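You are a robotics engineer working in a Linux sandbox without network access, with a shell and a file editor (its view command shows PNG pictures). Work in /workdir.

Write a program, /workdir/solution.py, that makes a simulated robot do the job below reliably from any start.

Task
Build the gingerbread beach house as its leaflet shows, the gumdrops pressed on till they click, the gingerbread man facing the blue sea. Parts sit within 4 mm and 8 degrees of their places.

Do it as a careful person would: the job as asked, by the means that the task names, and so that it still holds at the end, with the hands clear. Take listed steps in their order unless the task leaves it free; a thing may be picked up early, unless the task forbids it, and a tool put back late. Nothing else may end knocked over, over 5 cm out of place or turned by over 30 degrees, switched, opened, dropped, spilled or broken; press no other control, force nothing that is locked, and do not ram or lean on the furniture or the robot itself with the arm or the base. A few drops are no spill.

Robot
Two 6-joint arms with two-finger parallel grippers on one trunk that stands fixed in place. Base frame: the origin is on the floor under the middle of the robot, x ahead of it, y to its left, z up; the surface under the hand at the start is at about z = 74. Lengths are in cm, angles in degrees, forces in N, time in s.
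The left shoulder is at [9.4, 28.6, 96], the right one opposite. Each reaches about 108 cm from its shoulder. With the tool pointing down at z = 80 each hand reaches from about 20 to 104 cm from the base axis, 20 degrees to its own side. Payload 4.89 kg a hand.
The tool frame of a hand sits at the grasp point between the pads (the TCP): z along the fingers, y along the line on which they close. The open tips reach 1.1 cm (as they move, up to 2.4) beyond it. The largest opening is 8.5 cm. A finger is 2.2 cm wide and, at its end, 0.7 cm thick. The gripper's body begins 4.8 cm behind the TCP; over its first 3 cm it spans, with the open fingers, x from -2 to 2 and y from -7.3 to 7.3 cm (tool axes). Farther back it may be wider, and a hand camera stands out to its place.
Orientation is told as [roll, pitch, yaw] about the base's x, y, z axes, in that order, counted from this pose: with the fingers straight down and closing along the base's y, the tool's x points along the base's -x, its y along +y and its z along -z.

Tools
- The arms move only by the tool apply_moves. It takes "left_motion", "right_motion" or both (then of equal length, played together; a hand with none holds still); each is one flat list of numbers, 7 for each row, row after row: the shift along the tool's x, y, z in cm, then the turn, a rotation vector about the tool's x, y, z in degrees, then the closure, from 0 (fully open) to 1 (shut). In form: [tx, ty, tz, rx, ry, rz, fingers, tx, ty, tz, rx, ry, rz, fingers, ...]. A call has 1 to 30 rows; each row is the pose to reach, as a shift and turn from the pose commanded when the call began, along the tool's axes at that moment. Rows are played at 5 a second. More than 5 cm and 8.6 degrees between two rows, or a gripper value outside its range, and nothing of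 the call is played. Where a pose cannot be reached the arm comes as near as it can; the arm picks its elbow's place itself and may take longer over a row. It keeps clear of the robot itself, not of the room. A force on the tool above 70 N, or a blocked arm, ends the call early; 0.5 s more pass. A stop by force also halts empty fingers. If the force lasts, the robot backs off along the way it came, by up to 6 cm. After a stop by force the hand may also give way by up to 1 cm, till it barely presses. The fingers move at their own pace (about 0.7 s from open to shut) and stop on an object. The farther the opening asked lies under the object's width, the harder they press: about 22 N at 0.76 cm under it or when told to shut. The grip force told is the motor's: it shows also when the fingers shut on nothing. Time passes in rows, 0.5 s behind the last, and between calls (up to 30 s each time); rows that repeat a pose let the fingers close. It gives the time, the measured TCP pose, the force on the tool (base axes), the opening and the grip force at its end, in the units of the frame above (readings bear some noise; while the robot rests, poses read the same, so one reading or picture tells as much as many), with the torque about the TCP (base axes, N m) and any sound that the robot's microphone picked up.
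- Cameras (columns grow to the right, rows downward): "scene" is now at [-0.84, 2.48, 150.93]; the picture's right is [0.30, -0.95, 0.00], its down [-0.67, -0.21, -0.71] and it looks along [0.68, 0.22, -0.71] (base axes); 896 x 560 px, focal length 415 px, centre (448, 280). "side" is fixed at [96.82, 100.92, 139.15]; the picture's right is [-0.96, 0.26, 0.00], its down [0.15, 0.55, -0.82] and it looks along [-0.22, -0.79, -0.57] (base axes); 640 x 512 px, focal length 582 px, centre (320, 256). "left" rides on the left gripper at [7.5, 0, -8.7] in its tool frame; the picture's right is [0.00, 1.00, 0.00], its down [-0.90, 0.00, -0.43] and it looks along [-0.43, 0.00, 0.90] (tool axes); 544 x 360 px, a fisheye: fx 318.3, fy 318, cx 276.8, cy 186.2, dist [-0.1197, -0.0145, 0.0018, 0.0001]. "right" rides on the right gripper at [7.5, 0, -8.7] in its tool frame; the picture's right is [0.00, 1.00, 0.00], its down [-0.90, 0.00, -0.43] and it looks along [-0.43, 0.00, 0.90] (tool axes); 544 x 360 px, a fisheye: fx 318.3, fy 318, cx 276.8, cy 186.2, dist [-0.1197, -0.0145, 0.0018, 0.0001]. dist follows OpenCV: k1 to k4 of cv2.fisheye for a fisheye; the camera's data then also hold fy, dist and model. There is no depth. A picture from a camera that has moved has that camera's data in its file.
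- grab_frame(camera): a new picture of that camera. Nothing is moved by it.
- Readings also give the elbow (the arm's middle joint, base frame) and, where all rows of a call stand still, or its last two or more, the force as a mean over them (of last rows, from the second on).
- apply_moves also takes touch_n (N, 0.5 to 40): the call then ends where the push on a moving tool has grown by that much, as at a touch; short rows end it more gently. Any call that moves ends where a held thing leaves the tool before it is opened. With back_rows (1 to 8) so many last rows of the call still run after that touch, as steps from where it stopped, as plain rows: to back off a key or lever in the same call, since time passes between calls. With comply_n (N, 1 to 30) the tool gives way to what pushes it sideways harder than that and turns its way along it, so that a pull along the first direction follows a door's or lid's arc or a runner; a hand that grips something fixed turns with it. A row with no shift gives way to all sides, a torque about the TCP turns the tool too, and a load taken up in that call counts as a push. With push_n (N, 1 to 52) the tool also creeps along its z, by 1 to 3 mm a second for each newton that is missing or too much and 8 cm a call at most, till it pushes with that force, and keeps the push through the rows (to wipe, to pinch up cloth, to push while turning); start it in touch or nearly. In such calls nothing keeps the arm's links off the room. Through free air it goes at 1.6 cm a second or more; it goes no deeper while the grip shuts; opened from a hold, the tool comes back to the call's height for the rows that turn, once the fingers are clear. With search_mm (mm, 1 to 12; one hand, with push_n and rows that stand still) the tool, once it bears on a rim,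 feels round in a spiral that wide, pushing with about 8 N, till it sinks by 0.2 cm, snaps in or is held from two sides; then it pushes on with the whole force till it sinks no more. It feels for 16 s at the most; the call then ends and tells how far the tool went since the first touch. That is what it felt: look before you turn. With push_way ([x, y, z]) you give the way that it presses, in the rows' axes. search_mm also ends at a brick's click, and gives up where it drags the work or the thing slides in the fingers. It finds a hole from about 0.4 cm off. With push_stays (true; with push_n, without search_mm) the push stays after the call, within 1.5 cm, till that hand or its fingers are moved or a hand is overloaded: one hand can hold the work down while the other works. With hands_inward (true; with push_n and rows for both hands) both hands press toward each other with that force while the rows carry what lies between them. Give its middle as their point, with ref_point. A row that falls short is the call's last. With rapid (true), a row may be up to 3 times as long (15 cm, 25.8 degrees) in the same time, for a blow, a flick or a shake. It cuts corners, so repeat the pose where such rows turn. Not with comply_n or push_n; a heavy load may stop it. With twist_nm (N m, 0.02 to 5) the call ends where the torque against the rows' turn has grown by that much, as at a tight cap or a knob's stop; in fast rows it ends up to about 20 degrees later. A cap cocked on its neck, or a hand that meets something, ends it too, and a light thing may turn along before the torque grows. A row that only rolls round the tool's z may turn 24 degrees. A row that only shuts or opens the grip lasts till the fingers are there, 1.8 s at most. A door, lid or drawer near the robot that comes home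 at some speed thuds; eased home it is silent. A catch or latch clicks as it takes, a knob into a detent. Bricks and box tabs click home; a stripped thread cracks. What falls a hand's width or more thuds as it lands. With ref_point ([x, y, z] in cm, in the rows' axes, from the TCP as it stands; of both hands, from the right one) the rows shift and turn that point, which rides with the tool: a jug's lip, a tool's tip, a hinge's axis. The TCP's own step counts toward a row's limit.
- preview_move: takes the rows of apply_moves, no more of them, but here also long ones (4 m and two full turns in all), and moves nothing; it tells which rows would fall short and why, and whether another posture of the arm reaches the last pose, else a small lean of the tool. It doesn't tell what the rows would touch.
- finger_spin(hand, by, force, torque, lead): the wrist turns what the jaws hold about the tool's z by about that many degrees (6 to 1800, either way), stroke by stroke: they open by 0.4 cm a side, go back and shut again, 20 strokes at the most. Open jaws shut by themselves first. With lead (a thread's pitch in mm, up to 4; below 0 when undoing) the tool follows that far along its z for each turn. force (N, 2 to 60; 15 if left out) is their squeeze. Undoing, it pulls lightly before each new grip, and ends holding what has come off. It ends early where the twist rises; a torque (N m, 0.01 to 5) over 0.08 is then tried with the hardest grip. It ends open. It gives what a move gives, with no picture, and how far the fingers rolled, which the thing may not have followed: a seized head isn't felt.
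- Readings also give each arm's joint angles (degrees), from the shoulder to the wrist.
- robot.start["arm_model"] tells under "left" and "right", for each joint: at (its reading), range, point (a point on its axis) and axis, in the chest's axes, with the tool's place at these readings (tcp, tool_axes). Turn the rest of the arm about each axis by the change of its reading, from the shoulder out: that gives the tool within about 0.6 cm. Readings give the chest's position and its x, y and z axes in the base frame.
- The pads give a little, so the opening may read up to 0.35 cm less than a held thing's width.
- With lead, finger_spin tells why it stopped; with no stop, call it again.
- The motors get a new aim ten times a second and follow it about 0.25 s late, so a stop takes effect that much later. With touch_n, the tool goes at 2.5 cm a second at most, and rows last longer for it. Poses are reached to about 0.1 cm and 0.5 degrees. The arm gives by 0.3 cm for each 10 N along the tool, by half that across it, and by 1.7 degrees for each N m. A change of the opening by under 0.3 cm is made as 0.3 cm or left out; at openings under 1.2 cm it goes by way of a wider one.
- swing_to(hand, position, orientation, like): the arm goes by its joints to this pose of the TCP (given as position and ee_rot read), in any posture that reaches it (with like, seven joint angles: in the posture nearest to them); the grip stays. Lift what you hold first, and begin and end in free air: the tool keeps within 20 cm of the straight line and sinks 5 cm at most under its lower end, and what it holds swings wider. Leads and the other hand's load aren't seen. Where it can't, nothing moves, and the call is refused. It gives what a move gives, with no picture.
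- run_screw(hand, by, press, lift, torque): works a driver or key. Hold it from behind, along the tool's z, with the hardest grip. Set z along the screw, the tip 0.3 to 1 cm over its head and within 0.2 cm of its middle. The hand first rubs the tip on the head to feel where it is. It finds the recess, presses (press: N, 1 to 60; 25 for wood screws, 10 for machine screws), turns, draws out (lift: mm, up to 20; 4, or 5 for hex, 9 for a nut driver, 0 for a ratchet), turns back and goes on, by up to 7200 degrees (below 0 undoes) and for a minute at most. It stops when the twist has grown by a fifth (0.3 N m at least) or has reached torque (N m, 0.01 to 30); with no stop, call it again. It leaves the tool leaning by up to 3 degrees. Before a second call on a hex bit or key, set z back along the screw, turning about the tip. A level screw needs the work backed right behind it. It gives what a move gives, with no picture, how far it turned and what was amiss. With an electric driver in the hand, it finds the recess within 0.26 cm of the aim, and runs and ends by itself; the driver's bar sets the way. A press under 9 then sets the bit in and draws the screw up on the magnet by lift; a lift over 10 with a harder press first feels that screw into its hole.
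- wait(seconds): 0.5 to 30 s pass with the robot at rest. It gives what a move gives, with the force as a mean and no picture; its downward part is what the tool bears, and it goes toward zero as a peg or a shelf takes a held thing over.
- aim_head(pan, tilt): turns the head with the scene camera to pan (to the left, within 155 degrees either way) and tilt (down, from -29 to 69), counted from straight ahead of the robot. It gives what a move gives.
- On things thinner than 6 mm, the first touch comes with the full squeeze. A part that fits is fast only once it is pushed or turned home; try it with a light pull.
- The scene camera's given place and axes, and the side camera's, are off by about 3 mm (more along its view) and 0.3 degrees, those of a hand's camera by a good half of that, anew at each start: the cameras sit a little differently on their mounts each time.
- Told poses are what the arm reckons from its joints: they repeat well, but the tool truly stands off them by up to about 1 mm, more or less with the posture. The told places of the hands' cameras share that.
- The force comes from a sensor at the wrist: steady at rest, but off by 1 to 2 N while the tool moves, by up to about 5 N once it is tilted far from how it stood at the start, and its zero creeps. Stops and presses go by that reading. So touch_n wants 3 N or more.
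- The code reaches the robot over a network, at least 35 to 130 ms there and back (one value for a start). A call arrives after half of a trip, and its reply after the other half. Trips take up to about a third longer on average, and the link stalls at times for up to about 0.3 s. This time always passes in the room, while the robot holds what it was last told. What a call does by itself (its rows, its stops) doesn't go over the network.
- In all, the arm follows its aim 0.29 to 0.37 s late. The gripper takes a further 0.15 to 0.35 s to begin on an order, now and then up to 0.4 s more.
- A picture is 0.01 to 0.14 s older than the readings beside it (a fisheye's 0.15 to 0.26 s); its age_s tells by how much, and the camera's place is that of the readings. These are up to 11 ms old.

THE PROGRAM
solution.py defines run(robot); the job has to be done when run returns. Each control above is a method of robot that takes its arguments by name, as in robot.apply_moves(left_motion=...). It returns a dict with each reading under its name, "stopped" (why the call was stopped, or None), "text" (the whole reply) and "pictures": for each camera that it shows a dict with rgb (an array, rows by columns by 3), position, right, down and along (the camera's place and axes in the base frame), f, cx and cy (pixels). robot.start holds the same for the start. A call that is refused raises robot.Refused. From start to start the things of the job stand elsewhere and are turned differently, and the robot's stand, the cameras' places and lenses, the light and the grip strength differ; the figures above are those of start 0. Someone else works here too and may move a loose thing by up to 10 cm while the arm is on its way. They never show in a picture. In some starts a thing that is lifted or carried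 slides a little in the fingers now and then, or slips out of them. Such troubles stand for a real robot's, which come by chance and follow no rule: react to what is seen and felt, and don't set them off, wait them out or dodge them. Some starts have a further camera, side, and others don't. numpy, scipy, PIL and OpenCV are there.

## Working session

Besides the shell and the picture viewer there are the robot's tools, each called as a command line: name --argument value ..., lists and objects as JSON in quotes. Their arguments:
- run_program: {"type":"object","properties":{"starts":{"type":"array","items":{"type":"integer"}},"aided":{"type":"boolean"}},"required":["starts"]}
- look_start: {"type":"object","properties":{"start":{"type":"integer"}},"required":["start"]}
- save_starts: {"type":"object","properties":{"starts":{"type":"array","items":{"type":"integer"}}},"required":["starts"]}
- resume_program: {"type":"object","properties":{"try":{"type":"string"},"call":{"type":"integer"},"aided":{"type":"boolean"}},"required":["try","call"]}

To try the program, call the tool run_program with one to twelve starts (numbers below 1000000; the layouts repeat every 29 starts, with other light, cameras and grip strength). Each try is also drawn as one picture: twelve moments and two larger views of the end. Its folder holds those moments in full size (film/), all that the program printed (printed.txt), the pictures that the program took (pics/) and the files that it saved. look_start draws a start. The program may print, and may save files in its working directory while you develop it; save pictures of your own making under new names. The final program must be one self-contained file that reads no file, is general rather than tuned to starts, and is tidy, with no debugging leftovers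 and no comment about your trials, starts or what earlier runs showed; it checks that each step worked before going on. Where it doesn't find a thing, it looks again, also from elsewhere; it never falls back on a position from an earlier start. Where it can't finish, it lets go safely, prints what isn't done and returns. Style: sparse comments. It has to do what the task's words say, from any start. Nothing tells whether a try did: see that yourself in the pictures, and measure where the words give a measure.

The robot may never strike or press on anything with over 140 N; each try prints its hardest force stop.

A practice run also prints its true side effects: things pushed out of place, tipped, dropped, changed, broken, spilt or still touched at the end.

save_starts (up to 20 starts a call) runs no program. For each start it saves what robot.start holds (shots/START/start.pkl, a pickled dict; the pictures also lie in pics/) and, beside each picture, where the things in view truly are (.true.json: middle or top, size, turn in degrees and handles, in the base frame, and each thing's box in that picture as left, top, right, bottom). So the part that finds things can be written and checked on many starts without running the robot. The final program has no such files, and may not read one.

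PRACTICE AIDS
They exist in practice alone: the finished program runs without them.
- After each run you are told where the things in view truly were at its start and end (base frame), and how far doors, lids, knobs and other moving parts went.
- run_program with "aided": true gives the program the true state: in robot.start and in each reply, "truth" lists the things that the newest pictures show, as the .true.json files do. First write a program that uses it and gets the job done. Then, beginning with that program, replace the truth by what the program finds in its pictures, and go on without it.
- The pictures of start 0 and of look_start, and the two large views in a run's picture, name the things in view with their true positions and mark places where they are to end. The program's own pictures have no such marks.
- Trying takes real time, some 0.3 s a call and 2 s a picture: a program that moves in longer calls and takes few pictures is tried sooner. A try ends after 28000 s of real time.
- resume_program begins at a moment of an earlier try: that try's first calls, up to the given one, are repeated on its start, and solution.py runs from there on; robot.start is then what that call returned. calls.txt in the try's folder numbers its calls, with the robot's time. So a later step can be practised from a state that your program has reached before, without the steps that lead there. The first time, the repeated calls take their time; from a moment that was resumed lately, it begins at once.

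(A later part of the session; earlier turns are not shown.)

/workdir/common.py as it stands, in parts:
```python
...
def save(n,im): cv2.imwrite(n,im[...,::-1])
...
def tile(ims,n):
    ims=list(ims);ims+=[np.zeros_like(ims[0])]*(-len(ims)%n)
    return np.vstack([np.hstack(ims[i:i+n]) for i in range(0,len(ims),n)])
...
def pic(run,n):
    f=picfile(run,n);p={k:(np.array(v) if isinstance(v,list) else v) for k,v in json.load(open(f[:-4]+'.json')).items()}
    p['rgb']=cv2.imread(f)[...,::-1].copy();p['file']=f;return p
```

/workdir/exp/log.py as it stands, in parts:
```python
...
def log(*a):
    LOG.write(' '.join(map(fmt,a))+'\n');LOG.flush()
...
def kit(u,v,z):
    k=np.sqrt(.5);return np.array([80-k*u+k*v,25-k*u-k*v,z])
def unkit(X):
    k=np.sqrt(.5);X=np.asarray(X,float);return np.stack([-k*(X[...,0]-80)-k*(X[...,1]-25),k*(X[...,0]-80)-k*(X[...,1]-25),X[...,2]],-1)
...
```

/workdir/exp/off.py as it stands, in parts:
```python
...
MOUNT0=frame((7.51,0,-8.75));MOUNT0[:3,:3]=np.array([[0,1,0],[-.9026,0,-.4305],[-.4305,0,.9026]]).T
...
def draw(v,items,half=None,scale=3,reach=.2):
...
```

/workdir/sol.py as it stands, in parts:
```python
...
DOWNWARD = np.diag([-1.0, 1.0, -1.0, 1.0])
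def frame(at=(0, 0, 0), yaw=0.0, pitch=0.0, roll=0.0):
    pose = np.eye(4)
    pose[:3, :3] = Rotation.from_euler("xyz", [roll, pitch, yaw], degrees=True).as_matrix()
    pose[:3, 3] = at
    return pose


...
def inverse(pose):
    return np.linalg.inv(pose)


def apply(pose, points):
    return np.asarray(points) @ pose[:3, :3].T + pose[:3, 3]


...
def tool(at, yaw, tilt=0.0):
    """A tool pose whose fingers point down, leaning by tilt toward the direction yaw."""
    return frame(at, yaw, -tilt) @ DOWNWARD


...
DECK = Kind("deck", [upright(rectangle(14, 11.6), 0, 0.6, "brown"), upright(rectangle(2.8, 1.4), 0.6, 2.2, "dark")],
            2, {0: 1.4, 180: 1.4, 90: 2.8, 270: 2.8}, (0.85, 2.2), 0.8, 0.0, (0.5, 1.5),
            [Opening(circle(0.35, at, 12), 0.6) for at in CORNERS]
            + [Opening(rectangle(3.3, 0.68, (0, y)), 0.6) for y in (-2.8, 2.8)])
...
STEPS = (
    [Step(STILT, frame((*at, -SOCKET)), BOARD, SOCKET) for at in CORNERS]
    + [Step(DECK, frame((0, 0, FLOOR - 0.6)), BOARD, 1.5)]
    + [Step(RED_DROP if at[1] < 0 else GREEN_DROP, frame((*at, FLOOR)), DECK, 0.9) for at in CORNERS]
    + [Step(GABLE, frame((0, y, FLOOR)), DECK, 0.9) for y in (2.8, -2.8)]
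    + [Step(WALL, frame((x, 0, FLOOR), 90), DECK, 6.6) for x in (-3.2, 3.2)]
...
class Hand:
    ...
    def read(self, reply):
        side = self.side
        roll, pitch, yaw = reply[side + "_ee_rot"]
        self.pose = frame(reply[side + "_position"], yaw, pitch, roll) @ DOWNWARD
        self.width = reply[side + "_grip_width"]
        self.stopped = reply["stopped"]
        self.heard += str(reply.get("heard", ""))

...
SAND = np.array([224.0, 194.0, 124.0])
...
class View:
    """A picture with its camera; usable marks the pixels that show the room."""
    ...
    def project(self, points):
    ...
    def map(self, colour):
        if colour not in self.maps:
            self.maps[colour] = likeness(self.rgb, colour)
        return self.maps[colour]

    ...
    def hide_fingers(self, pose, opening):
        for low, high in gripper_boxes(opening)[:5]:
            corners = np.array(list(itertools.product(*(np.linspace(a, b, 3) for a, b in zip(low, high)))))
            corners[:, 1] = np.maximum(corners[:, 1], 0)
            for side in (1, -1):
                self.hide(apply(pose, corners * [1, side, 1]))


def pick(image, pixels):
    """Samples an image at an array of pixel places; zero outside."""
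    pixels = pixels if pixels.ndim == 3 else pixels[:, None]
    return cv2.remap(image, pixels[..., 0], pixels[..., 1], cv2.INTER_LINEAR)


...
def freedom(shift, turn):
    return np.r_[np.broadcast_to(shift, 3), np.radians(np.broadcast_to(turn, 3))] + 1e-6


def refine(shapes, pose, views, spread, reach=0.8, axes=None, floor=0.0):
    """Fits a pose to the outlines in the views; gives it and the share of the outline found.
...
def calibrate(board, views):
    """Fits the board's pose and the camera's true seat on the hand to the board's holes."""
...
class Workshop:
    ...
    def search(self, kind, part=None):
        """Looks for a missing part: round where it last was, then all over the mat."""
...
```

run_program --starts '[145,146,147,148,149,150,151,152]' --aided true

```text
start 145: the program crashed; ended at 302 s after 163 calls; force stops 0; side effects: gb deck is still touched; picture: runs/012_start145/film.png
truly, at the start (base frame, cm): candy stilt middle [59.9, 22.8, 77.9], turned -135.0 degrees; candy stilt middle [56.5, 19.4, 77.9], turned -135.0 degrees; candy stilt middle [53.1, 16.1, 77.9], turned -135.0 degrees; candy stilt middle [49.7, 12.7, 77.9], turned -135.0 degrees; gingerbread deck middle [106.4, 33.7, 76.0], turned 124.0 degrees; gingerbread gable middle [100.5, 44.5, 79.8], turned -135.0 degrees; gingerbread wall middle [94.0, 51.0, 77.6], turned -135.0 degrees; gingerbread roof middle [81.9, 40.3, 75.8], turned -135.0 degrees; gingerbread gable middle [97.2, 47.7, 79.8], turned -135.0 degrees; gingerbread wall middle [90.7, 54.2, 77.6], turned -135.0 degrees; gingerbread roof middle [75.4, 33.8, 75.8], turned -135.0 degrees; ridge candy middle [87.1, 45.5, 76.2], turned -135.0 degrees; palm trunk middle [61.3, 3.0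, 81.6], turned -135.0 degrees; palm top middle [74.0, 8.3, 75.6], turned -54.0 degrees; cookie surfboard middle [62.6, 15.9, 78.6], turned -135.0 degrees; gingerbread man middle [56.4, 9.8, 78.3], turned -135.0 degrees
truly, at the end (base frame, cm): candy stilt middle [83.3, 21.5, 78.3], turned -120.0 degrees; candy stilt middle [91.3, 29.6, 78.3], turned -136.0 degrees; candy stilt middle [89.7, 15.2, 78.3], turned -135.0 degrees; candy stilt middle [97.7, 23.2, 78.3], turned -121.0 degrees; gingerbread deck middle [90.5, 22.3, 85.5], turned 45.0 degrees; gingerbread gable middle [100.5, 44.5, 79.8], turned -135.0 degrees; gingerbread wall middle [94.0, 51.0, 77.6], turned -135.0 degrees; gingerbread roof middle [81.9, 40.3, 75.8], turned -135.0 degrees; gingerbread gable middle [97.2, 47.7, 79.8], turned -135.0 degrees; gingerbread wall middle [90.7, 54.2, 77.6], turned -135.0 degrees; gingerbread roof middle [75.4, 33.8, 75.8], turned -135.0 degrees; ridge candy middle [87.1, 45.5, 76.2], turned -135.0 degrees; palm trunk middle [61.3, 3.0, 81.6], turned -135.0 degrees; palm top middle [74.0, 8.3, 75.6], turned -54.0 degrees; cookie surfboard middle [62.6, 15.9, 78.6], turned -135.0 degrees; gingerbread man middle [56.4, 9.8, 78.3], turned -135.0 degrees
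Trying again: the deck did not go into its place.
Traceback (most recent call last):
  File "solution.py", line 1418, in run
    try: b.build()
         ~~~~~~~^^
  File "solution.py", line 1370, in build
    self.recover()
    ~~~~~~~~~~~~^^
  File "solution.py", line 1358, in recover
    self.put_aside()
    ~~~~~~~~~~~~~~^^
  File "solution.py", line 1247, in put_aside
    (self.free_places(part, pose), 0)):
     ~~~~~~~~~~~~~~~~^^^^^^^^^^^^
  File "solution.py", line 1134, in free_places
    rest = kind.rests()[0 if pose[2, 2] > 0.6 else -1]
           ~~~~~~~~~~^^
  File "solution.py", line 204, in rests
    return standing + [frame((0, 0, self.girth), roll=90) @ frame(-self.middle)] * self.topples
                      ~~~~~~~~~~~~~~~~~~~~~~~~~~~~~~~~~~~~~~~~~~~~~~~~~~~~~~~~~~~^~~~~~~~~~~~~~
TypeError: can't multiply sequence by non-int of type 'numpy.bool'

start 146: the program crashed; ended at 291 s after 160 calls; force stops 0; side effects: gb deck broken; gb deck is still touched; picture: runs/012_start146/film.png
truly, at the start (base frame, cm): candy stilt middle [59.9, 22.8, 77.9], turned -135.0 degrees; candy stilt middle [56.5, 19.4, 77.9], turned -135.0 degrees; candy stilt middle [53.1, 16.1, 77.9], turned -135.0 degrees; candy stilt middle [49.7, 12.7, 77.9], turned -135.0 degrees; gingerbread deck middle [106.3, 36.5, 76.0], turned -135.0 degrees; gingerbread gable middle [100.5, 44.5, 79.8], turned -135.0 degrees; gingerbread wall middle [94.0, 51.0, 77.6], turned -135.0 degrees; gingerbread roof middle [81.9, 40.3, 75.8], turned -135.0 degrees; gingerbread gable middle [97.2, 47.7, 79.8], turned -135.0 degrees; gingerbread wall middle [90.7, 54.2, 77.6], turned -135.0 degrees; gingerbread roof middle [70.8, 35.7, 75.8], turned 46.0 degrees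; ridge candy middle [87.1, 45.5, 76.2], turned -135.0 degrees; palm trunk middle [61.3, 3.0, 81.6], turned -135.0 degrees; palm top middle [64.6, 8.6, 75.6], turned -64.0 degrees; cookie surfboard middle [62.6, 15.9, 78.6], turned -135.0 degrees; gingerbread man middle [56.4, 9.8, 78.3], turned -135.0 degrees
truly, at the end (base frame, cm): candy stilt middle [83.3, 21.5, 78.3], turned -120.0 degrees; candy stilt middle [91.3, 29.6, 78.3], turned -135.0 degrees; candy stilt middle [89.7, 15.1, 78.3], turned -135.0 degrees; candy stilt middle [97.7, 23.2, 78.3], turned -120.0 degrees; gingerbread deck middle [90.5, 22.4, 85.4], turned -135.0 degrees; gingerbread gable middle [100.5, 44.5, 79.8], turned -135.0 degrees; gingerbread wall middle [94.0, 51.0, 77.6], turned -135.0 degrees; gingerbread roof middle [81.9, 40.3, 75.8], turned -135.0 degrees; gingerbread gable middle [97.2, 47.7, 79.8], turned -135.0 degrees; gingerbread wall middle [90.7, 54.2, 77.6], turned -135.0 degrees; gingerbread roof middle [70.8, 35.7, 75.8], turned 46.0 degrees; ridge candy middle [87.1, 45.5, 76.2], turned -135.0 degrees; palm trunk middle [61.3, 3.0, 81.6], turned -135.0 degrees; palm top middle [64.6, 8.6, 75.6], turned -64.0 degrees; cookie surfboard middle [62.6, 15.9, 78.6], turned -135.0 degrees; gingerbread man middle [56.4, 9.8, 78.3], turned -135.0 degrees
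Trying again: the deck did not go into its place.
Traceback (most recent call last):
  File "solution.py", line 1418, in run
    try: b.build()
         ~~~~~~~^^
  File "solution.py", line 1370, in build
    self.recover()
    ~~~~~~~~~~~~^^
  File "solution.py", line 1358, in recover
    self.put_aside()
    ~~~~~~~~~~~~~~^^
  File "solution.py", line 1247, in put_aside
    (self.free_places(part, pose), 0)):
     ~~~~~~~~~~~~~~~~^^^^^^^^^^^^
  File "solution.py", line 1134, in free_places
    rest = kind.rests()[0 if pose[2, 2] > 0.6 else -1]
           ~~~~~~~~~~^^
  File "solution.py", line 204, in rests
    return standing + [frame((0, 0, self.girth), roll=90) @ frame(-self.middle)] * self.topples
                      ~~~~~~~~~~~~~~~~~~~~~~~~~~~~~~~~~~~~~~~~~~~~~~~~~~~~~~~~~~~^~~~~~~~~~~~~~
TypeError: can't multiply sequence by non-int of type 'numpy.bool'

start 147: the program ran to its end; ended at 791 s after 405 calls; force stops 0; side effects: gb drop is still touched; picture: runs/012_start147/film.png
truly, at the start (base frame, cm): candy stilt middle [59.9, 22.8, 77.9], turned -135.0 degrees; candy stilt middle [56.5, 19.4, 77.9], turned -135.0 degrees; candy stilt middle [53.1, 16.1, 77.9], turned -135.0 degrees; candy stilt middle [49.7, 12.7, 77.9], turned -135.0 degrees; gingerbread deck middle [106.4, 34.2, 76.0], turned -49.0 degrees; gingerbread gable middle [100.5, 44.5, 79.8], turned -135.0 degrees; gingerbread wall middle [94.0, 51.0, 77.6], turned -135.0 degrees; gingerbread roof middle [83.3, 39.3, 75.8], turned -24.0 degrees; gingerbread gable middle [97.2, 47.7, 79.8], turned -135.0 degrees; gingerbread wall middle [90.7, 54.2, 77.6], turned -135.0 degrees; gingerbread roof middle [75.4, 33.8, 75.8], turned -135.0 degrees; ridge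 candy middle [87.1, 45.5, 76.2], turned -135.0 degrees; palm trunk middle [61.3, 3.0, 81.6], turned -135.0 degrees; palm top middle [69.1, -3.7, 75.6], turned 58.0 degrees; cookie surfboard middle [62.6, 15.9, 78.6], turned -135.0 degrees; gingerbread man middle [56.4, 9.8, 78.3], turned -135.0 degrees
truly, at the end (base frame, cm): candy stilt middle [83.3, 21.5, 78.3], turned -125.0 degrees; candy stilt middle [91.5, 29.8, 78.3], turned -146.0 degrees; candy stilt middle [89.7, 15.2, 78.3], turned -137.0 degrees; candy stilt middle [97.7, 23.2, 78.3], turned -123.0 degrees; gingerbread deck middle [91.1, 23.1, 82.4], turned -134.0 degrees; gingerbread gable middle [100.5, 44.5, 79.8], turned -135.0 degrees; gingerbread wall middle [94.0, 51.0, 77.6], turned -135.0 degrees; gingerbread roof middle [83.3, 39.3, 75.8], turned -24.0 degrees; gingerbread gable middle [97.2, 47.7, 79.8], turned -135.0 degrees; gingerbread wall middle [90.7, 54.2, 77.6], turned -135.0 degrees; gingerbread roof middle [75.4, 33.8, 75.8], turned -135.0 degrees; ridge candy middle [87.1, 45.5, 76.2], turned -135.0 degrees; palm trunk middle [61.3, 3.0, 81.6], turned -135.0 degrees; palm top middle [69.1, -3.7, 75.6], turned 58.0 degrees; cookie surfboard middle [62.6, 15.9, 78.6], turned -135.0 degrees; gingerbread man middle [56.4, 9.8, 78.3], turned -135.0 degrees
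Trying again: the green gumdrop did not go into its place.
Trying again: the green gumdrop did not go into its place.
Trying again: the green gumdrop did not go into its place.
Trying again: the green gumdrop did not go into its place.
Trying again: the green gumdrop did not go into its place.
Trying again: the green gumdrop did not go into its place.
Trying again: the green gumdrop did not go into its place.
TROUBLE the green gumdrop would not go into its place

start 148: the program crashed; ended at 301 s after 162 calls; force stops 0; side effects: gb deck broken; gb deck is still touched; picture: runs/012_start148/film.png
truly, at the start (base frame, cm): candy stilt middle [59.9, 22.8, 77.9], turned -135.0 degrees; candy stilt middle [56.5, 19.4, 77.9], turned -135.0 degrees; candy stilt middle [53.1, 16.1, 77.9], turned -135.0 degrees; candy stilt middle [49.7, 12.7, 77.9], turned -135.0 degrees; gingerbread deck middle [106.3, 36.5, 76.0], turned -135.0 degrees; gingerbread gable middle [100.5, 44.5, 79.8], turned -135.0 degrees; gingerbread wall middle [94.0, 51.0, 77.6], turned -135.0 degrees; gingerbread roof middle [81.9, 40.3, 75.8], turned -135.0 degrees; gingerbread gable middle [97.2, 47.7, 79.8], turned -135.0 degrees; gingerbread wall middle [90.7, 54.2, 77.6], turned -135.0 degrees; gingerbread roof middle [75.4, 33.8, 75.8], turned -135.0 degrees; ridge candy middle [87.1, 45.5, 76.2], turned -135.0 degrees; palm trunk middle [61.3, 3.0, 81.6], turned -135.0 degrees; palm top middle [68.0, 9.8, 75.6], turned -135.0 degrees; cookie surfboard middle [62.6, 15.9, 78.6], turned -135.0 degrees; gingerbread man middle [56.4, 9.8, 78.3], turned -135.0 degrees
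truly, at the end (base frame, cm): candy stilt middle [83.3, 21.5, 78.3], turned -120.0 degrees; candy stilt middle [91.3, 29.5, 78.3], turned -135.0 degrees; candy stilt middle [89.6, 15.1, 78.3], turned -135.0 degrees; candy stilt middle [97.8, 23.2, 78.3], turned -120.0 degrees; gingerbread deck middle [90.5, 22.3, 85.4], turned -135.0 degrees; gingerbread gable middle [100.5, 44.5, 79.8], turned -135.0 degrees; gingerbread wall middle [94.0, 51.0, 77.6], turned -135.0 degrees; gingerbread roof middle [81.9, 40.3, 75.8], turned -135.0 degrees; gingerbread gable middle [97.2, 47.7, 79.8], turned -135.0 degrees; gingerbread wall middle [90.7, 54.2, 77.6], turned -135.0 degrees; gingerbread roof middle [75.4, 33.8, 75.8], turned -135.0 degrees; ridge candy middle [87.1, 45.5, 76.2], turned -135.0 degrees; palm trunk middle [61.3, 3.0, 81.6], turned -135.0 degrees; palm top middle [68.0, 9.8, 75.6], turned -135.0 degrees; cookie surfboard middle [62.6, 15.9, 78.6], turned -135.0 degrees; gingerbread man middle [56.4, 9.8, 78.3], turned -135.0 degrees
Trying again: the deck did not go into its place.
Traceback (most recent call last):
  File "solution.py", line 1418, in run
    try: b.build()
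         ~~~~~~~^^
  File "solution.py", line 1370, in build
    self.recover()
    ~~~~~~~~~~~~^^
  File "solution.py", line 1358, in recover
    self.put_aside()
    ~~~~~~~~~~~~~~^^
  File "solution.py", line 1247, in put_aside
    (self.free_places(part, pose), 0)):
     ~~~~~~~~~~~~~~~~^^^^^^^^^^^^
  File "solution.py", line 1134, in free_places
    rest = kind.rests()[0 if pose[2, 2] > 0.6 else -1]
           ~~~~~~~~~~^^
  File "solution.py", line 204, in rests
    return standing + [frame((0, 0, self.girth), roll=90) @ frame(-self.middle)] * self.topples
                      ~~~~~~~~~~~~~~~~~~~~~~~~~~~~~~~~~~~~~~~~~~~~~~~~~~~~~~~~~~~^~~~~~~~~~~~~~
TypeError: can't multiply sequence by non-int of type 'numpy.bool'

start 149: the program ran to its end; ended at 858 s after 494 calls; force stops 0; side effects: none; picture: runs/012_start149/film.png
truly, at the start (base frame, cm): candy stilt middle [59.9, 22.8, 77.9], turned -135.0 degrees; candy stilt middle [56.5, 19.4, 77.9], turned -135.0 degrees; candy stilt middle [53.1, 16.1, 77.9], turned -135.0 degrees; candy stilt middle [49.7, 12.7, 77.9], turned -135.0 degrees; gingerbread deck middle [109.4, 34.6, 76.0], turned 24.0 degrees; gingerbread gable middle [100.5, 44.5, 79.8], turned -135.0 degrees; gingerbread wall middle [94.0, 51.0, 77.6], turned -135.0 degrees; gingerbread roof middle [77.2, 44.7, 75.8], turned -38.0 degrees; gingerbread gable middle [97.2, 47.7, 79.8], turned -135.0 degrees; gingerbread wall middle [90.7, 54.2, 77.6], turned -135.0 degrees; gingerbread roof middle [75.4, 33.8, 75.8], turned -135.0 degrees; ridge candy middle [87.1, 45.5, 76.2], turned -135.0 degrees; palm trunk middle [61.3, 3.0, 81.6], turned -135.0 degrees; palm top middle [75.2, 3.1, 75.6], turned 95.0 degrees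; cookie surfboard middle [62.6, 15.9, 78.6], turned -135.0 degrees; gingerbread man middle [56.4, 9.8, 78.3], turned -135.0 degrees
truly, at the end (base frame, cm): candy stilt middle [83.3, 21.5, 78.3], turned -119.0 degrees; candy stilt middle [91.3, 29.6, 78.3], turned -125.0 degrees; candy stilt middle [89.7, 15.1, 78.3], turned -146.0 degrees; candy stilt middle [97.7, 23.2, 78.3], turned -120.0 degrees; gingerbread deck middle [90.5, 22.3, 80.8], turned 45.0 degrees; gingerbread gable middle [88.5, 24.3, 84.2], turned -135.0 degrees; gingerbread wall middle [88.2, 20.1, 83.1], turned 135.0 degrees; gingerbread roof middle [88.2, 20.2, 88.0], turned 45.0 degrees; gingerbread gable middle [92.4, 20.3, 84.2], turned -135.0 degrees; gingerbread wall middle [92.8, 24.6, 83.1], turned 135.0 degrees; gingerbread roof middle [92.5, 24.6, 88.0], turned -135.0 degrees; ridge candy middle [90.5, 22.3, 89.5], turned -135.0 degrees; palm trunk middle [83.4, 11.6, 82.0], turned -120.0 degrees; palm top middle [83.4, 11.7, 88.2], turned 77.0 degrees; cookie surfboard middle [78.9, 20.4, 79.0], turned -135.0 degrees; gingerbread man middle [77.9, 16.0, 78.6], turned -135.0 degrees
Trying again: the green gumdrop did not go into its place.

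start 150: the program crashed; ended at 70 s after 57 calls; force stops 0; side effects: none; picture: runs/012_start150/film.png
truly, at the start (base frame, cm): candy stilt middle [59.9, 22.8, 77.9], turned -135.0 degrees; candy stilt middle [56.5, 19.4, 77.9], turned -135.0 degrees; candy stilt middle [53.1, 16.1, 77.9], turned -135.0 degrees; candy stilt middle [49.7, 12.7, 77.9], turned -135.0 degrees; gingerbread deck middle [106.1, 32.8, 76.0], turned 147.0 degrees; gingerbread gable middle [100.5, 44.5, 79.8], turned -135.0 degrees; gingerbread wall middle [94.0, 51.0, 77.6], turned -135.0 degrees; gingerbread roof middle [81.9, 41.3, 75.8], turned -144.0 degrees; gingerbread gable middle [97.2, 47.7, 79.8], turned -135.0 degrees; gingerbread wall middle [90.7, 54.2, 77.6], turned -135.0 degrees; gingerbread roof middle [69.2, 28.4, 75.8], turned 173.0 degrees; ridge candy middle [87.1, 45.5, 76.2], turned -135.0 degrees; palm trunk middle [61.3, 3.0, 81.6], turned -135.0 degrees; palm top middle [67.0, -3.7, 75.6], turned 64.0 degrees; cookie surfboard middle [62.6, 15.9, 78.6], turned -135.0 degrees; gingerbread man middle [56.4, 9.8, 78.3], turned -135.0 degrees
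truly, at the end (base frame, cm): candy stilt middle [59.9, 22.8, 77.9], turned -135.0 degrees; candy stilt middle [56.5, 19.4, 77.9], turned -135.0 degrees; candy stilt middle [53.1, 16.1, 77.9], turned -135.0 degrees; candy stilt middle [49.7, 12.7, 77.9], turned -135.0 degrees; gingerbread deck middle [106.1, 32.8, 76.0], turned 147.0 degrees; gingerbread gable middle [100.5, 44.5, 79.8], turned -135.0 degrees; gingerbread wall middle [94.0, 51.0, 77.6], turned -135.0 degrees; gingerbread roof middle [81.9, 41.3, 75.8], turned -144.0 degrees; gingerbread gable middle [97.2, 47.7, 79.8], turned -135.0 degrees; gingerbread wall middle [90.7, 54.2, 77.6], turned -135.0 degrees; gingerbread roof middle [69.2, 28.4, 75.8], turned 173.0 degrees; ridge candy middle [87.1, 45.5, 76.2], turned -135.0 degrees; palm trunk middle [61.3, 3.0, 81.6], turned -135.0 degrees; palm top middle [67.0, -3.7, 75.6], turned 64.0 degrees; cookie surfboard middle [62.6, 15.9, 78.6], turned -135.0 degrees; gingerbread man middle [56.4, 9.8, 78.3], turned -135.0 degrees
Traceback (most recent call last):
  File "solution.py", line 1418, in run
    try: b.build()
         ~~~~~~~^^
  File "solution.py", line 1364, in build
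    self.survey(self.find_board())
    ~~~~~~~~~~~^^^^^^^^^^^^^^^^^^^
  File "solution.py", line 1053, in survey
    self.mat = slices.mat(self.ground)
               ~~~~~~~~~~^^^^^^^^^^^^^
  File "solution.py", line 703, in mat
    largest = sizes.argmax() + 1
              ~~~~~~~~~~~~^^
ValueError: attempt to get argmax of an empty sequence

start 151: the program ran to its end; ended at 832 s after 464 calls; force stops 0; side effects: gb drop is still touched; picture: runs/012_start151/film.png
truly, at the start (base frame, cm): candy stilt middle [59.9, 29.9, 77.9], turned -135.0 degrees; candy stilt middle [56.5, 26.5, 77.9], turned -135.0 degrees; candy stilt middle [53.1, 23.1, 77.9], turned -135.0 degrees; candy stilt middle [49.7, 19.7, 77.9], turned -135.0 degrees; gingerbread deck middle [106.3, 43.6, 76.0], turned -135.0 degrees; gingerbread gable middle [100.5, 51.5, 79.8], turned -135.0 degrees; gingerbread wall middle [94.0, 58.1, 77.6], turned -135.0 degrees; gingerbread roof middle [81.9, 47.4, 75.8], turned -135.0 degrees; gingerbread gable middle [97.2, 54.8, 79.8], turned -135.0 degrees; gingerbread wall middle [90.7, 61.3, 77.6], turned -135.0 degrees; gingerbread roof middle [71.0, 45.3, 75.8], turned -45.0 degrees; ridge candy middle [87.1, 52.6, 76.2], turned -135.0 degrees; palm trunk middle [61.3, 10.1, 81.6], turned -135.0 degrees; palm top middle [69.4, 10.0, 75.6], turned 149.0 degrees; cookie surfboard middle [62.6, 23.0, 78.6], turned -135.0 degrees; gingerbread man middle [56.4, 16.8, 78.3], turned -135.0 degrees
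truly, at the end (base frame, cm): candy stilt middle [98.0, 30.5, 78.3], turned -146.0 degrees; candy stilt middle [91.6, 36.8, 78.3], turned -146.0 degrees; candy stilt middle [89.5, 22.0, 78.3], turned -129.0 degrees; candy stilt middle [83.5, 28.7, 78.3], turned -124.0 degrees; gingerbread deck middle [91.1, 29.9, 81.5], turned -135.0 degrees; gingerbread gable middle [100.5, 51.5, 79.8], turned -135.0 degrees; gingerbread wall middle [94.0, 58.1, 77.6], turned -135.0 degrees; gingerbread roof middle [81.9, 47.4, 75.8], turned -135.0 degrees; gingerbread gable middle [97.2, 54.8, 79.8], turned -135.0 degrees; gingerbread wall middle [90.7, 61.3, 77.6], turned -135.0 degrees; gingerbread roof middle [71.0, 45.3, 75.8], turned -45.0 degrees; ridge candy middle [87.1, 52.6, 76.2], turned -135.0 degrees; palm trunk middle [61.3, 10.1, 81.6], turned -135.0 degrees; palm top middle [69.4, 10.0, 75.6], turned 149.0 degrees; cookie surfboard middle [62.6, 23.0, 78.6], turned -135.0 degrees; gingerbread man middle [56.4, 16.8, 78.3], turned -135.0 degrees
Trying again: the green gumdrop did not go into its place.
Trying again: the green gumdrop did not go into its place.
Trying again: the green gumdrop did not go into its place.
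Trying again: the green gumdrop did not go into its place.
Trying again: the green gumdrop did not go into its place.
Trying again: the green gumdrop did not go into its place.
Trying again: the green gumdrop did not go into its place.
TROUBLE the green gumdrop would not go into its place

start 152: the program ran to its end; ended at 789 s after 408 calls; force stops 0; side effects: gb drop is still touched; picture: runs/012_start152/film.png
truly, at the start (base frame, cm): candy stilt middle [59.9, 22.8, 77.9], turned -135.0 degrees; candy stilt middle [56.5, 19.4, 77.9], turned -135.0 degrees; candy stilt middle [53.1, 16.1, 77.9], turned -135.0 degrees; candy stilt middle [49.7, 12.7, 77.9], turned -135.0 degrees; gingerbread deck middle [106.3, 36.5, 76.0], turned -135.0 degrees; gingerbread gable middle [100.5, 44.5, 79.8], turned -135.0 degrees; gingerbread wall middle [94.0, 51.0, 77.6], turned -135.0 degrees; gingerbread roof middle [81.9, 40.3, 75.8], turned -135.0 degrees; gingerbread gable middle [97.2, 47.7, 79.8], turned -135.0 degrees; gingerbread wall middle [90.7, 54.2, 77.6], turned -135.0 degrees; gingerbread roof middle [75.4, 33.8, 75.8], turned -135.0 degrees; ridge candy middle [87.1, 45.5, 76.2], turned -135.0 degrees; palm trunk middle [61.3, 3.0, 81.6], turned -135.0 degrees; palm top middle [68.0, 9.8, 75.6], turned -135.0 degrees; cookie surfboard middle [62.6, 15.9, 78.6], turned -135.0 degrees; gingerbread man middle [56.4, 9.8, 78.3], turned -135.0 degrees
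truly, at the end (base frame, cm): candy stilt middle [83.3, 21.5, 78.3], turned -121.0 degrees; candy stilt middle [91.4, 29.5, 78.3], turned -136.0 degrees; candy stilt middle [89.7, 15.1, 78.3], turned -145.0 degrees; candy stilt middle [97.8, 23.2, 78.3], turned -124.0 degrees; gingerbread deck middle [91.0, 21.7, 82.4], turned -135.0 degrees; gingerbread gable middle [100.5, 44.5, 79.8], turned -135.0 degrees; gingerbread wall middle [94.0, 51.0, 77.6], turned -135.0 degrees; gingerbread roof middle [81.9, 40.3, 75.8], turned -135.0 degrees; gingerbread gable middle [97.2, 47.7, 79.8], turned -135.0 degrees; gingerbread wall middle [90.7, 54.2, 77.6], turned -135.0 degrees; gingerbread roof middle [75.4, 33.8, 75.8], turned -135.0 degrees; ridge candy middle [87.1, 45.5, 76.2], turned -135.0 degrees; palm trunk middle [61.3, 3.0, 81.6], turned -135.0 degrees; palm top middle [68.0, 9.8, 75.6], turned -135.0 degrees; cookie surfboard middle [62.6, 15.9, 78.6], turned -135.0 degrees; gingerbread man middle [56.4, 9.8, 78.3], turned -135.0 degrees
Trying again: the green gumdrop did not go into its place.
Trying again: the green gumdrop did not go into its place.
Trying again: the green gumdrop did not go into its place.
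Trying again: the green gumdrop did not go into its place.
Trying again: the green gumdrop did not go into its place.
Trying again: the green gumdrop did not go into its place.
Trying again: the green gumdrop did not go into its place.
TROUBLE the green gumdrop would not go into its place
```

```bash
cd /workdir; cat exp/sh.sh; for s in 145 147 149; do echo == $s; awk '/^STEP deck/{f=1} /^STEP green/{f=0} f' runs/012_start$s/log.txt | grep -v ' pic ' | cut -c1-170 | head -34; done
```

```text
#!/bin/bash
# sh.sh log stepnumber [first last]
awk -v k=$2 '/^STEP/{n++} n==k' $1 | grep -v -E "pic left|travel lift|^$" | sed -E 's/stopped in row ([0-9]+) \(left hand\): the force on the tool changed/TOUCH\1/; s/\{.stopped in row [0-9]+ \(left hand\).: "the force on the tool changed by as much[^}]*\}//; s/ +/ /g' | cut -c1-${5:-260} | sed -n "${3:-1},${4:-99}p"
== 145
STEP deck 4.64 [-24.77,12.61,75.03] [-145.45,32.03,0.01] [134.99,32.03,-0.02]
  #132 t238/404 24  [-23.26,4.29,86.03] F [0.8,-0.7,-0.5] w 3.95 0.1   
  #134 t240/406 5  [-21.81,12.08,82.15] F [0.6,-0.5,-0.7] w 3.95 0.0   
relook 0.84 0.94 0.56 [-0.03,-0.01,-0.02] [0.01,-0.01,-0.05]
  #136 t242/408 3  [-22.95,12.24,80.23] F [0.1,-0.7,-0.6] w 3.95 0.0   
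  #137 t244/409 6 t5 [-24.01,12.48,78.47] F [0.5,-0.7,-0.4] w 3.95 0.1   
at grasp [0.0,0.02,-0.01]
  #138 t246/414 3  [-23.99,12.47,78.49] F [0.6,-0.8,-0.2] w 2.6 22.6   
  #139 t248/416 4  [-22.22,12.11,81.95] F [1.2,-0.7,-1.6] w 2.55 22.5   held [-0.59,-0.1,2.52] y270 t0
  #140 t254/423 30  [-6.47,2.35,88.14] F [-0.7,-0.4,-0.6] w 2.55 22.6   held [-0.65,0.03,2.47] y-90 t0
  #141 t258/427 15  [-5.4,6.82,89.0] F [-0.7,-0.3,-1.0] w 2.55 22.2   held [-0.68,-0.05,2.52] y-90 t0
in hand 0.52 [-0.23,0.01,1.15] [-0.17,-0.35,-0.05]
board again 0.44 [0.0,0.0,0.0]
  #143 t260/430 7 t6 [-5.48,8.59,85.96] F [-0.7,-0.3,-0.3] w 2.55 22.7   held [-0.73,-0.11,2.44] y-90 t0
  #144 t262/432 4 t4 [-5.49,8.58,85.12] F [-0.7,-0.2,-0.7] w 2.55 22.5   held [-0.73,-0.09,2.51] y-90 t0
  #145 t264/435 13 t4 [-5.51,8.61,84.89] F [-1.0,-0.1,0.5] w 2.55 22.9 TOUCH6  held [-0.7,-0.01,2.5] y-90 t0
short (0, 0) 1.58 [0.03,0.02]
  #146 t266/438 15 t4 [-5.46,8.47,84.9] F [-0.5,-0.3,0.4] w 2.55 22.9 TOUCH8  held [-0.71,-0.06,2.5] y-90 t0
short (0.13, 0) 1.59 [-0.1,0.08]
  #147 t268/442 15 t4 [-5.46,8.73,84.89] F [-0.8,-0.2,-0.1] w 2.55 23.2 TOUCH8  held [-0.68,-0.06,2.51] y-90 t0
short (-0.13, 0) 1.58 [0.08,-0.1]
  #148 t270/446 15 t4 [-5.35,8.57,84.92] F [-0.6,-0.5,0.1] w 2.55 22.2 TOUCH8  held [-0.73,-0.09,2.51] y-90 t0
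short [0.07,0.12] 1.61 [-0.11,-0.07]
  #149 t273/450 16 t4 [-5.59,8.59,84.91] F [-0.4,-0.1,0.7] w 2.55 22.8 TOUCH8  held [-0.68,-0.06,2.53] y-90 t0
short [-0.07,-0.12] 1.6 [0.08,0.09]
  #150 t275/455 16 t4 [-5.33,8.71,84.92] F [-0.9,-0.7,0.4] w 2.55 22.5 TOUCH8  held [-0.73,-0.11,2.51] y-90 t0
short [-0.07,0.12] 1.61 [-0.02,-0.18]
  #151 t277/458 16 t4 [-5.63,8.56,84.93] F [-0.9,0.1,1.0] w 2.55 22.5 TOUCH8  held [-0.72,-0.1,2.53] y-90 t0
short [0.07,-0.12] 1.62 [0.08,0.14]
  #152 t279/462 16 t4 [-5.44,8.37,84.89] F [-0.9,-0.3,0.2] w 2.55 23.3 TOUCH8  held [-0.68,-0.15,2.51] y-90 t0
short (0.26, 0) 1.58 [-0.18,0.14]
  #153 t282/466 15 t4 [-5.48,8.8,84.92] F [-0.7,0.1,0.3] w 2.55 22.5 TOUCH8  held [-0.69,-0.1,2.53] y-90 t0
short (-0.26, 0) 1.61 [0.15,-0.14]
  #154 t284/470 16 t4 [-5.37,8.44,84.9] F [-0.5,0.2,0.3] w 2.55 22.6 TOUCH8  held [-0.74,-0.08,2.48] y-90 t0
== 147
STEP deck 5.49 [-25.12,12.18,74.97] [-139.49,38.01,-0.02] [134.91,37.94,-0.01]
  #130 t244/403 23  [-22.2,3.94,85.91] F [-0.4,-0.4,-0.4] w 3.96 0.0   
  #132 t246/405 5  [-21.46,11.87,81.94] F [-0.1,-0.4,-0.6] w 3.96 0.1   
relook 0.88 0.93 0.63 [0.03,0.0,0.0] [0.01,-0.01,0.01]
  #134 t248/407 3  [-23.0,12.03,80.2] F [-0.7,-0.7,-0.4] w 3.96 0.0   
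  #135 t250/409 6 t5 [-24.39,12.16,78.39] F [-0.9,-0.6,-0.4] w 3.96 0.0   
at grasp [-0.03,-0.02,-0.01]
  #136 t252/412 3  [-24.37,12.16,78.42] F [-0.7,-0.5,-0.1] w 2.59 21.5   
  #137 t254/415 4  [-22.17,11.99,81.71] F [-0.6,-0.2,-1.7] w 2.59 21.2   held [-0.9,-0.01,2.35] y91 t0
  #138 t260/423 30  [-5.78,0.84,88.34] F [1.3,-0.6,-1.3] w 2.59 21.5   held [-0.9,-0.05,2.39] y90 t0
  #139 t264/427 15  [-5.44,6.36,88.68] F [1.0,0.2,-0.9] w 2.59 20.9   held [-0.92,0.01,2.43] y-270 t0
in hand 0.65 [-0.35,0.01,1.17] [-0.13,-0.18,-0.03]
board again 0.41 [0.0,-0.01,0.0]
  #141 t266/430 5 t6 [-5.56,8.1,87.04] F [0.6,0.4,-0.9] w 2.59 21.2   held [-0.94,0.0,2.37] y-270 t0
  #142 t268/432 4 t4 [-5.44,8.05,86.11] F [0.6,0.2,-0.6] w 2.59 21.4   held [-0.86,0.03,2.39] y-269 t1
  #143 t271/435 12 t4 [-5.56,8.1,84.83] F [0.4,0.0,0.5] w 2.59 21.0 TOUCH11  held [-0.92,-0.01,2.37] y-270 t0
short (0, 0) 0.47 [0.06,0.03]
  #144 t272/439 3  [-5.57,8.09,84.83] F [0.5,0.1,0.2] w 3.92 0.0   
  #145 t274/440 5  [-5.52,6.19,87.19] F [0.6,0.2,-0.3] w 3.92 0.0   
  #146 t277/444 7  [-5.63,9.05,85.96] F [0.3,0.6,2.2] w 0.0 29.2   
  #147 t278/448 8 t4 [-5.64,9.03,85.96] F [0.3,0.3,2.1] w 0.0 28.9 TOUCH3  
  #148 t280/453 5 p6 [-5.66,9.03,85.91] F [0.3,0.3,4.6] w 0.0 28.8   
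pressed 1.53 
  #149 t282/458 6  [-5.65,9.03,89.59] F [0.3,0.0,0.4] w 3.48 0.1   
  #151 t284/460 5  [2.06,6.94,91.59] F [0.3,-0.1,0.5] w 3.48 0.0   
placed 0.59 [0.19,-0.43,1.32] [3.44,-0.47,-0.54]

== 149
STEP deck 5.67 [-27.58,13.95,74.95] [-155.8,38.0,0.0] [-135.06,38.04,-0.03]
  #138 t253/418 25  [-26.85,5.23,85.22] F [-1.8,0.1,0.5] w 3.48 0.1   
  #140 t254/420 5  [-24.1,12.64,82.21] F [-1.3,0.3,0.2] w 3.48 0.0   
relook 0.8 0.91 0.61 [-0.01,0.04,0.14] [0.08,0.04,0.02]
  #142 t256/422 3  [-25.31,13.06,80.6] F [-1.8,0.3,0.3] w 2.55 0.0   
  #143 t258/424 7 t5 [-26.83,13.58,78.55] F [-1.7,-0.3,0.8] w 2.55 0.1   
at grasp [0.03,-0.04,-0.01]
  #144 t260/427 3  [-26.84,13.58,78.58] F [-1.8,-0.1,0.6] w 1.48 17.9   
  #145 t262/429 4  [-24.85,12.85,81.78] F [-1.5,0.6,-0.6] w 1.48 17.6   held [-0.95,0.03,2.53] y180 t0
  #146 t264/432 10  [-2.5,9.26,88.75] F [-2.3,-0.2,-0.2] w 1.48 18.3   held [-0.98,0.0,2.6] y180 t0
in hand 0.78 [-0.35,0.06,1.37] [-0.25,-0.02,-0.14]
board again 0.0 [0.0,0.0,0.0]
  #148 t266/435 5 t6 [-4.27,9.22,87.26] F [-2.1,-0.5,-0.4] w 1.48 17.6   held [-1.0,-0.01,2.6] y180 t0
  #149 t268/436 4 t4 [-4.14,9.23,86.42] F [-1.8,0.3,0.1] w 1.48 17.2   held [-0.99,-0.03,2.56] y180 t0
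  #150 t271/440 13 t4 [-4.25,9.24,85.03] F [-1.9,-0.6,1.9] w 1.48 17.8 TOUCH12  held [-0.97,-0.04,2.59] y180 t0
short (0, 0) 0.45 [0.05,0.03]
  #151 t273/444 3  [-4.25,9.24,85.03] F [-1.9,-0.5,1.0] w 2.81 0.0   
  #152 t275/446 5  [-2.28,9.23,87.43] F [-1.9,-0.2,0.6] w 2.81 0.0   
  #153 t277/450 7  [-5.28,9.34,85.97] F [-0.5,-0.1,1.3] w 0.0 16.1   
  #154 t278/454 8 t4 [-5.28,9.36,85.96] F [-0.1,0.0,1.6] w 0.0 15.8 TOUCH3  
  #155 t280/459 5 p6 [-5.29,9.39,85.88] F [-0.5,0.0,4.7] w 0.0 10.4   
pressed 1.48 
  #156 t282/463 6  [-5.33,9.39,89.6] F [-0.5,-0.1,0.1] w 3.48 0.1   
  #158 t284/465 5  [-3.23,1.62,91.59] F [-0.7,0.1,0.4] w 3.48 0.0   
placed 0.52 [0.42,0.15,0.48] [2.21,2.07,-0.04]
```

```bash
cd /workdir && cat > exp/t8.py <<'EOF'
from off import *
import re
KIND={s.kind.name:s.kind for s in STEPS}
def loadrun(run):
    L=open(run+'/log.txt').read().split('\n');b=[l for l in L if l.startswith('board [')][0].split();B=frame(eval(b[1]),float(b[2]))
    V=[View(cm.pic(run,n)) for n in range(2,9)]
    X=apply(B,np.insert(np.mgrid[-3:3:0.5,-3:3:0.5].reshape(2,-1).T,2,0,1));bal=SAND/np.median([pick(w.rgb,w.project(X)) for w in V],axis=(0,1,2))
    for w in V: w.rgb*=bal;w.hide_fingers(w.told@inverse(MOUNT0),8.5)
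    B,fix,_=calibrate(B,V)
    def view(n,width):
        w=View(cm.pic(run,n),bal);w.pose=w.told@fix;w.tool=w.told@inverse(MOUNT0);w.hide_fingers(w.tool,width);return w
    return L,B,view
def blocks(L): return ['STEP '+b for b in '\n'.join(L).split('\nSTEP ')[1:]]
def pics(blk): return list(map(int,re.findall(r'pic left (\d+)',blk)))
EOF
cat > exp/t9.py <<'EOF'
from t8 import *
ims=[]
for s in (145,149):
    L,B,view=loadrun(f'runs/012_start{s}');blk=[b for b in blocks(L) if b.startswith('STEP deck')][0];P=pics(blk)
    f=[l for l in L if l.startswith('found deck')][0].split();T=frame(kit(*eval(f[3])),float(f[4]))
    V=[view(n,3.9) for n in P[:2]];T,sh=refine(DECK.shapes,T,V,freedom((.3,.3,.1),(.2,.2,2)),.35)
    g=eval(re.findall(r'\[.*?\]',blk)[1]);at=eval(re.search(r'at grasp.*\n.*?(\[.*?\])',blk)[1]);G=frame(kit(*at),*g)@DOWNWARD
    H=inverse(G)@T;print(H[:3,3],apply(H,(0,0,1.1)))
    v=view(P[2],2.6 if s==145 else 1.5);Q,sh=refine(DECK.shapes,v.tool@H,[v],freedom((0.3, 0.08, 0.3), (0.7, 3, 0.7)),.6,v.tool@frame((0,0,2)));print(sh,(inverse(v.tool)@Q-H)[:3,3])
    ims+=[draw(v,[(DECK.shapes,v.tool@H)],scale=1.5,reach=.6),draw(v,[(DECK.shapes,Q)],scale=1.5)]
save('v/a.png',tile(ims,2))
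EOF
cd exp && python3 -c "import os;os.chdir('..');import sys;sys.path.insert(0,'exp');exec(open('exp/t9.py').read())"
```

```text
[-1.2022326  -0.01061736  3.35714822] [-0.61906435 -0.0104624   2.42445601]
0.5257882306225048 [-0.257116    0.00024269  1.15961647]
[-1.49667501  0.04362152  3.2688743 ] [-0.81944832  0.04528936  2.40206335]
0.7772598514712376 [-0.33619658 -0.01132535  1.3415842 ]
```

View /workdir/v/a.png

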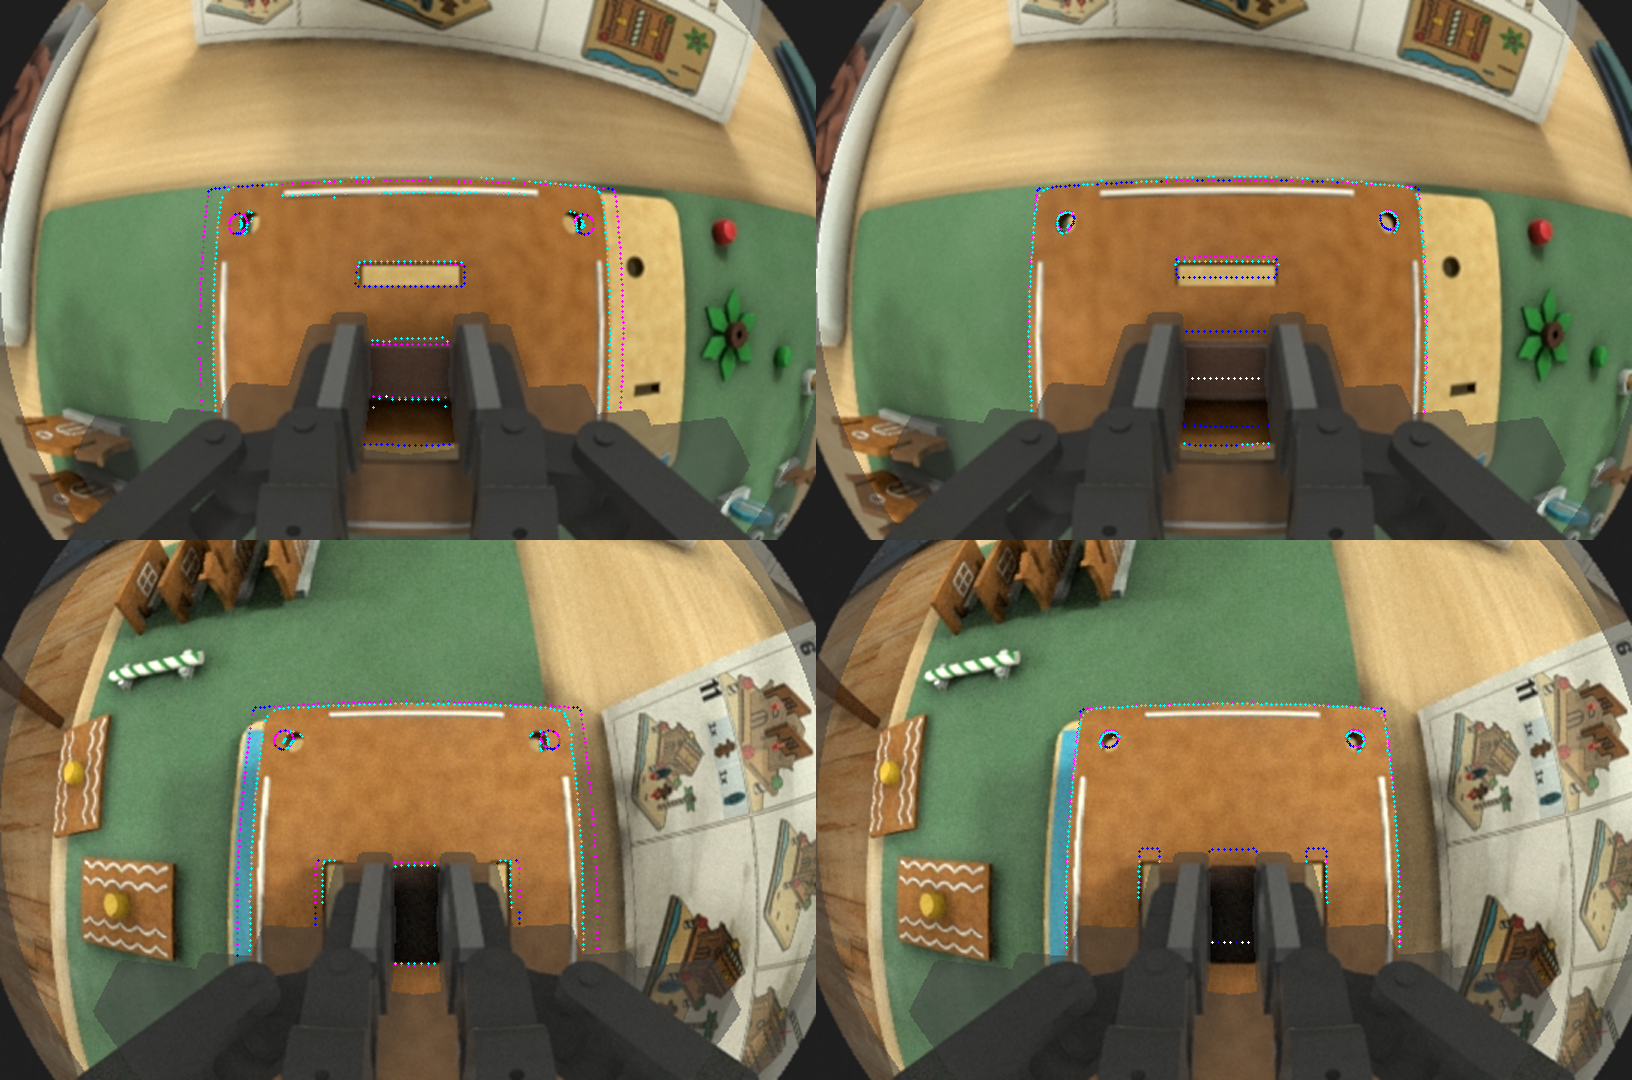

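```bash
cd /workdir && cat > exp/r.sh <<'EOF'
#!/bin/bash
cd /workdir; f=$1; shift; PYTHONPATH=/workdir:/workdir/exp python3 exp/$f.py "$@"
EOF
chmod +x exp/r.sh; cat > exp/t9.py <<'EOF'
from t8 import *
ims=[]
for s in (145,):
    L,B,view=loadrun(f'runs/012_start{s}');blk=[b for b in blocks(L) if b.startswith('STEP deck')][0];P=pics(blk)
    f=[l for l in L if l.startswith('found deck')][0].split();T=frame(kit(*eval(f[3])),float(f[4]))
    V=[view(n,3.9) for n in P[:2]];T,sh=refine(DECK.shapes,T,V,freedom((.3,.3,.1),(.2,.2,2)),.35);print(T[:3,3])
    for v in V:
        Q,sh=refine(DECK.shapes,T,[v],freedom(1,(.2,.2,2)),.5);print(sh,(Q-T)[:3,3],v.eye,v.shot['f'],v.shot['dist'],v.tool[:3,3])
        ims+=[draw(v,[(DECK.shapes,T)],scale=1.5,reach=.3)]
    v=view(P[2],2.6);print(v.eye,v.shot['f'],v.shot['dist'],v.tool[:3,3],unkit(v.tool[:3,3]),v.shot['age_s'],v.shot['file'])
save('v/a.png',tile(ims,2))
print(open('runs/012_start145/pics/000_left.json').read())
EOF
exp/r.sh t9; grep -A8 '^STEP deck' runs/012_start145/log.txt | cut -c1-150
```

```text
STEP deck 4.64 [-24.77,12.61,75.03] [-145.45,32.03,0.01] [134.99,32.03,-0.02]
  #132 t238/404 24  [-23.26,4.29,86.03] F [0.8,-0.7,-0.5] w 3.95 0.1   
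  #133 pic left 49
  #134 t240/406 5  [-21.81,12.08,82.15] F [0.6,-0.5,-0.7] w 3.95 0.0   
  #135 pic left 50
relook 0.84 0.94 0.56 [-0.03,-0.01,-0.02] [0.01,-0.01,-0.05]
  #136 t242/408 3  [-22.95,12.24,80.23] F [0.1,-0.7,-0.6] w 3.95 0.0   
  #137 t244/409 6 t5 [-24.01,12.48,78.47] F [0.5,-0.7,-0.4] w 3.95 0.1   
at grasp [0.0,0.02,-0.01]Traceback (most recent call last):
  File "/workdir/exp/t9.py", line 1, in <module>
    from t8 import *
  File "/workdir/exp/t8.py", line 1, in <module>
    from off import *
  File "/workdir/exp/off.py", line 2, in <module>
    import common as cm
  File "/workdir/common.py", line 1, in <module>
    import numpy as np, cv2, pickle, json, glob
ModuleNotFoundError: No module named 'cv2'
```

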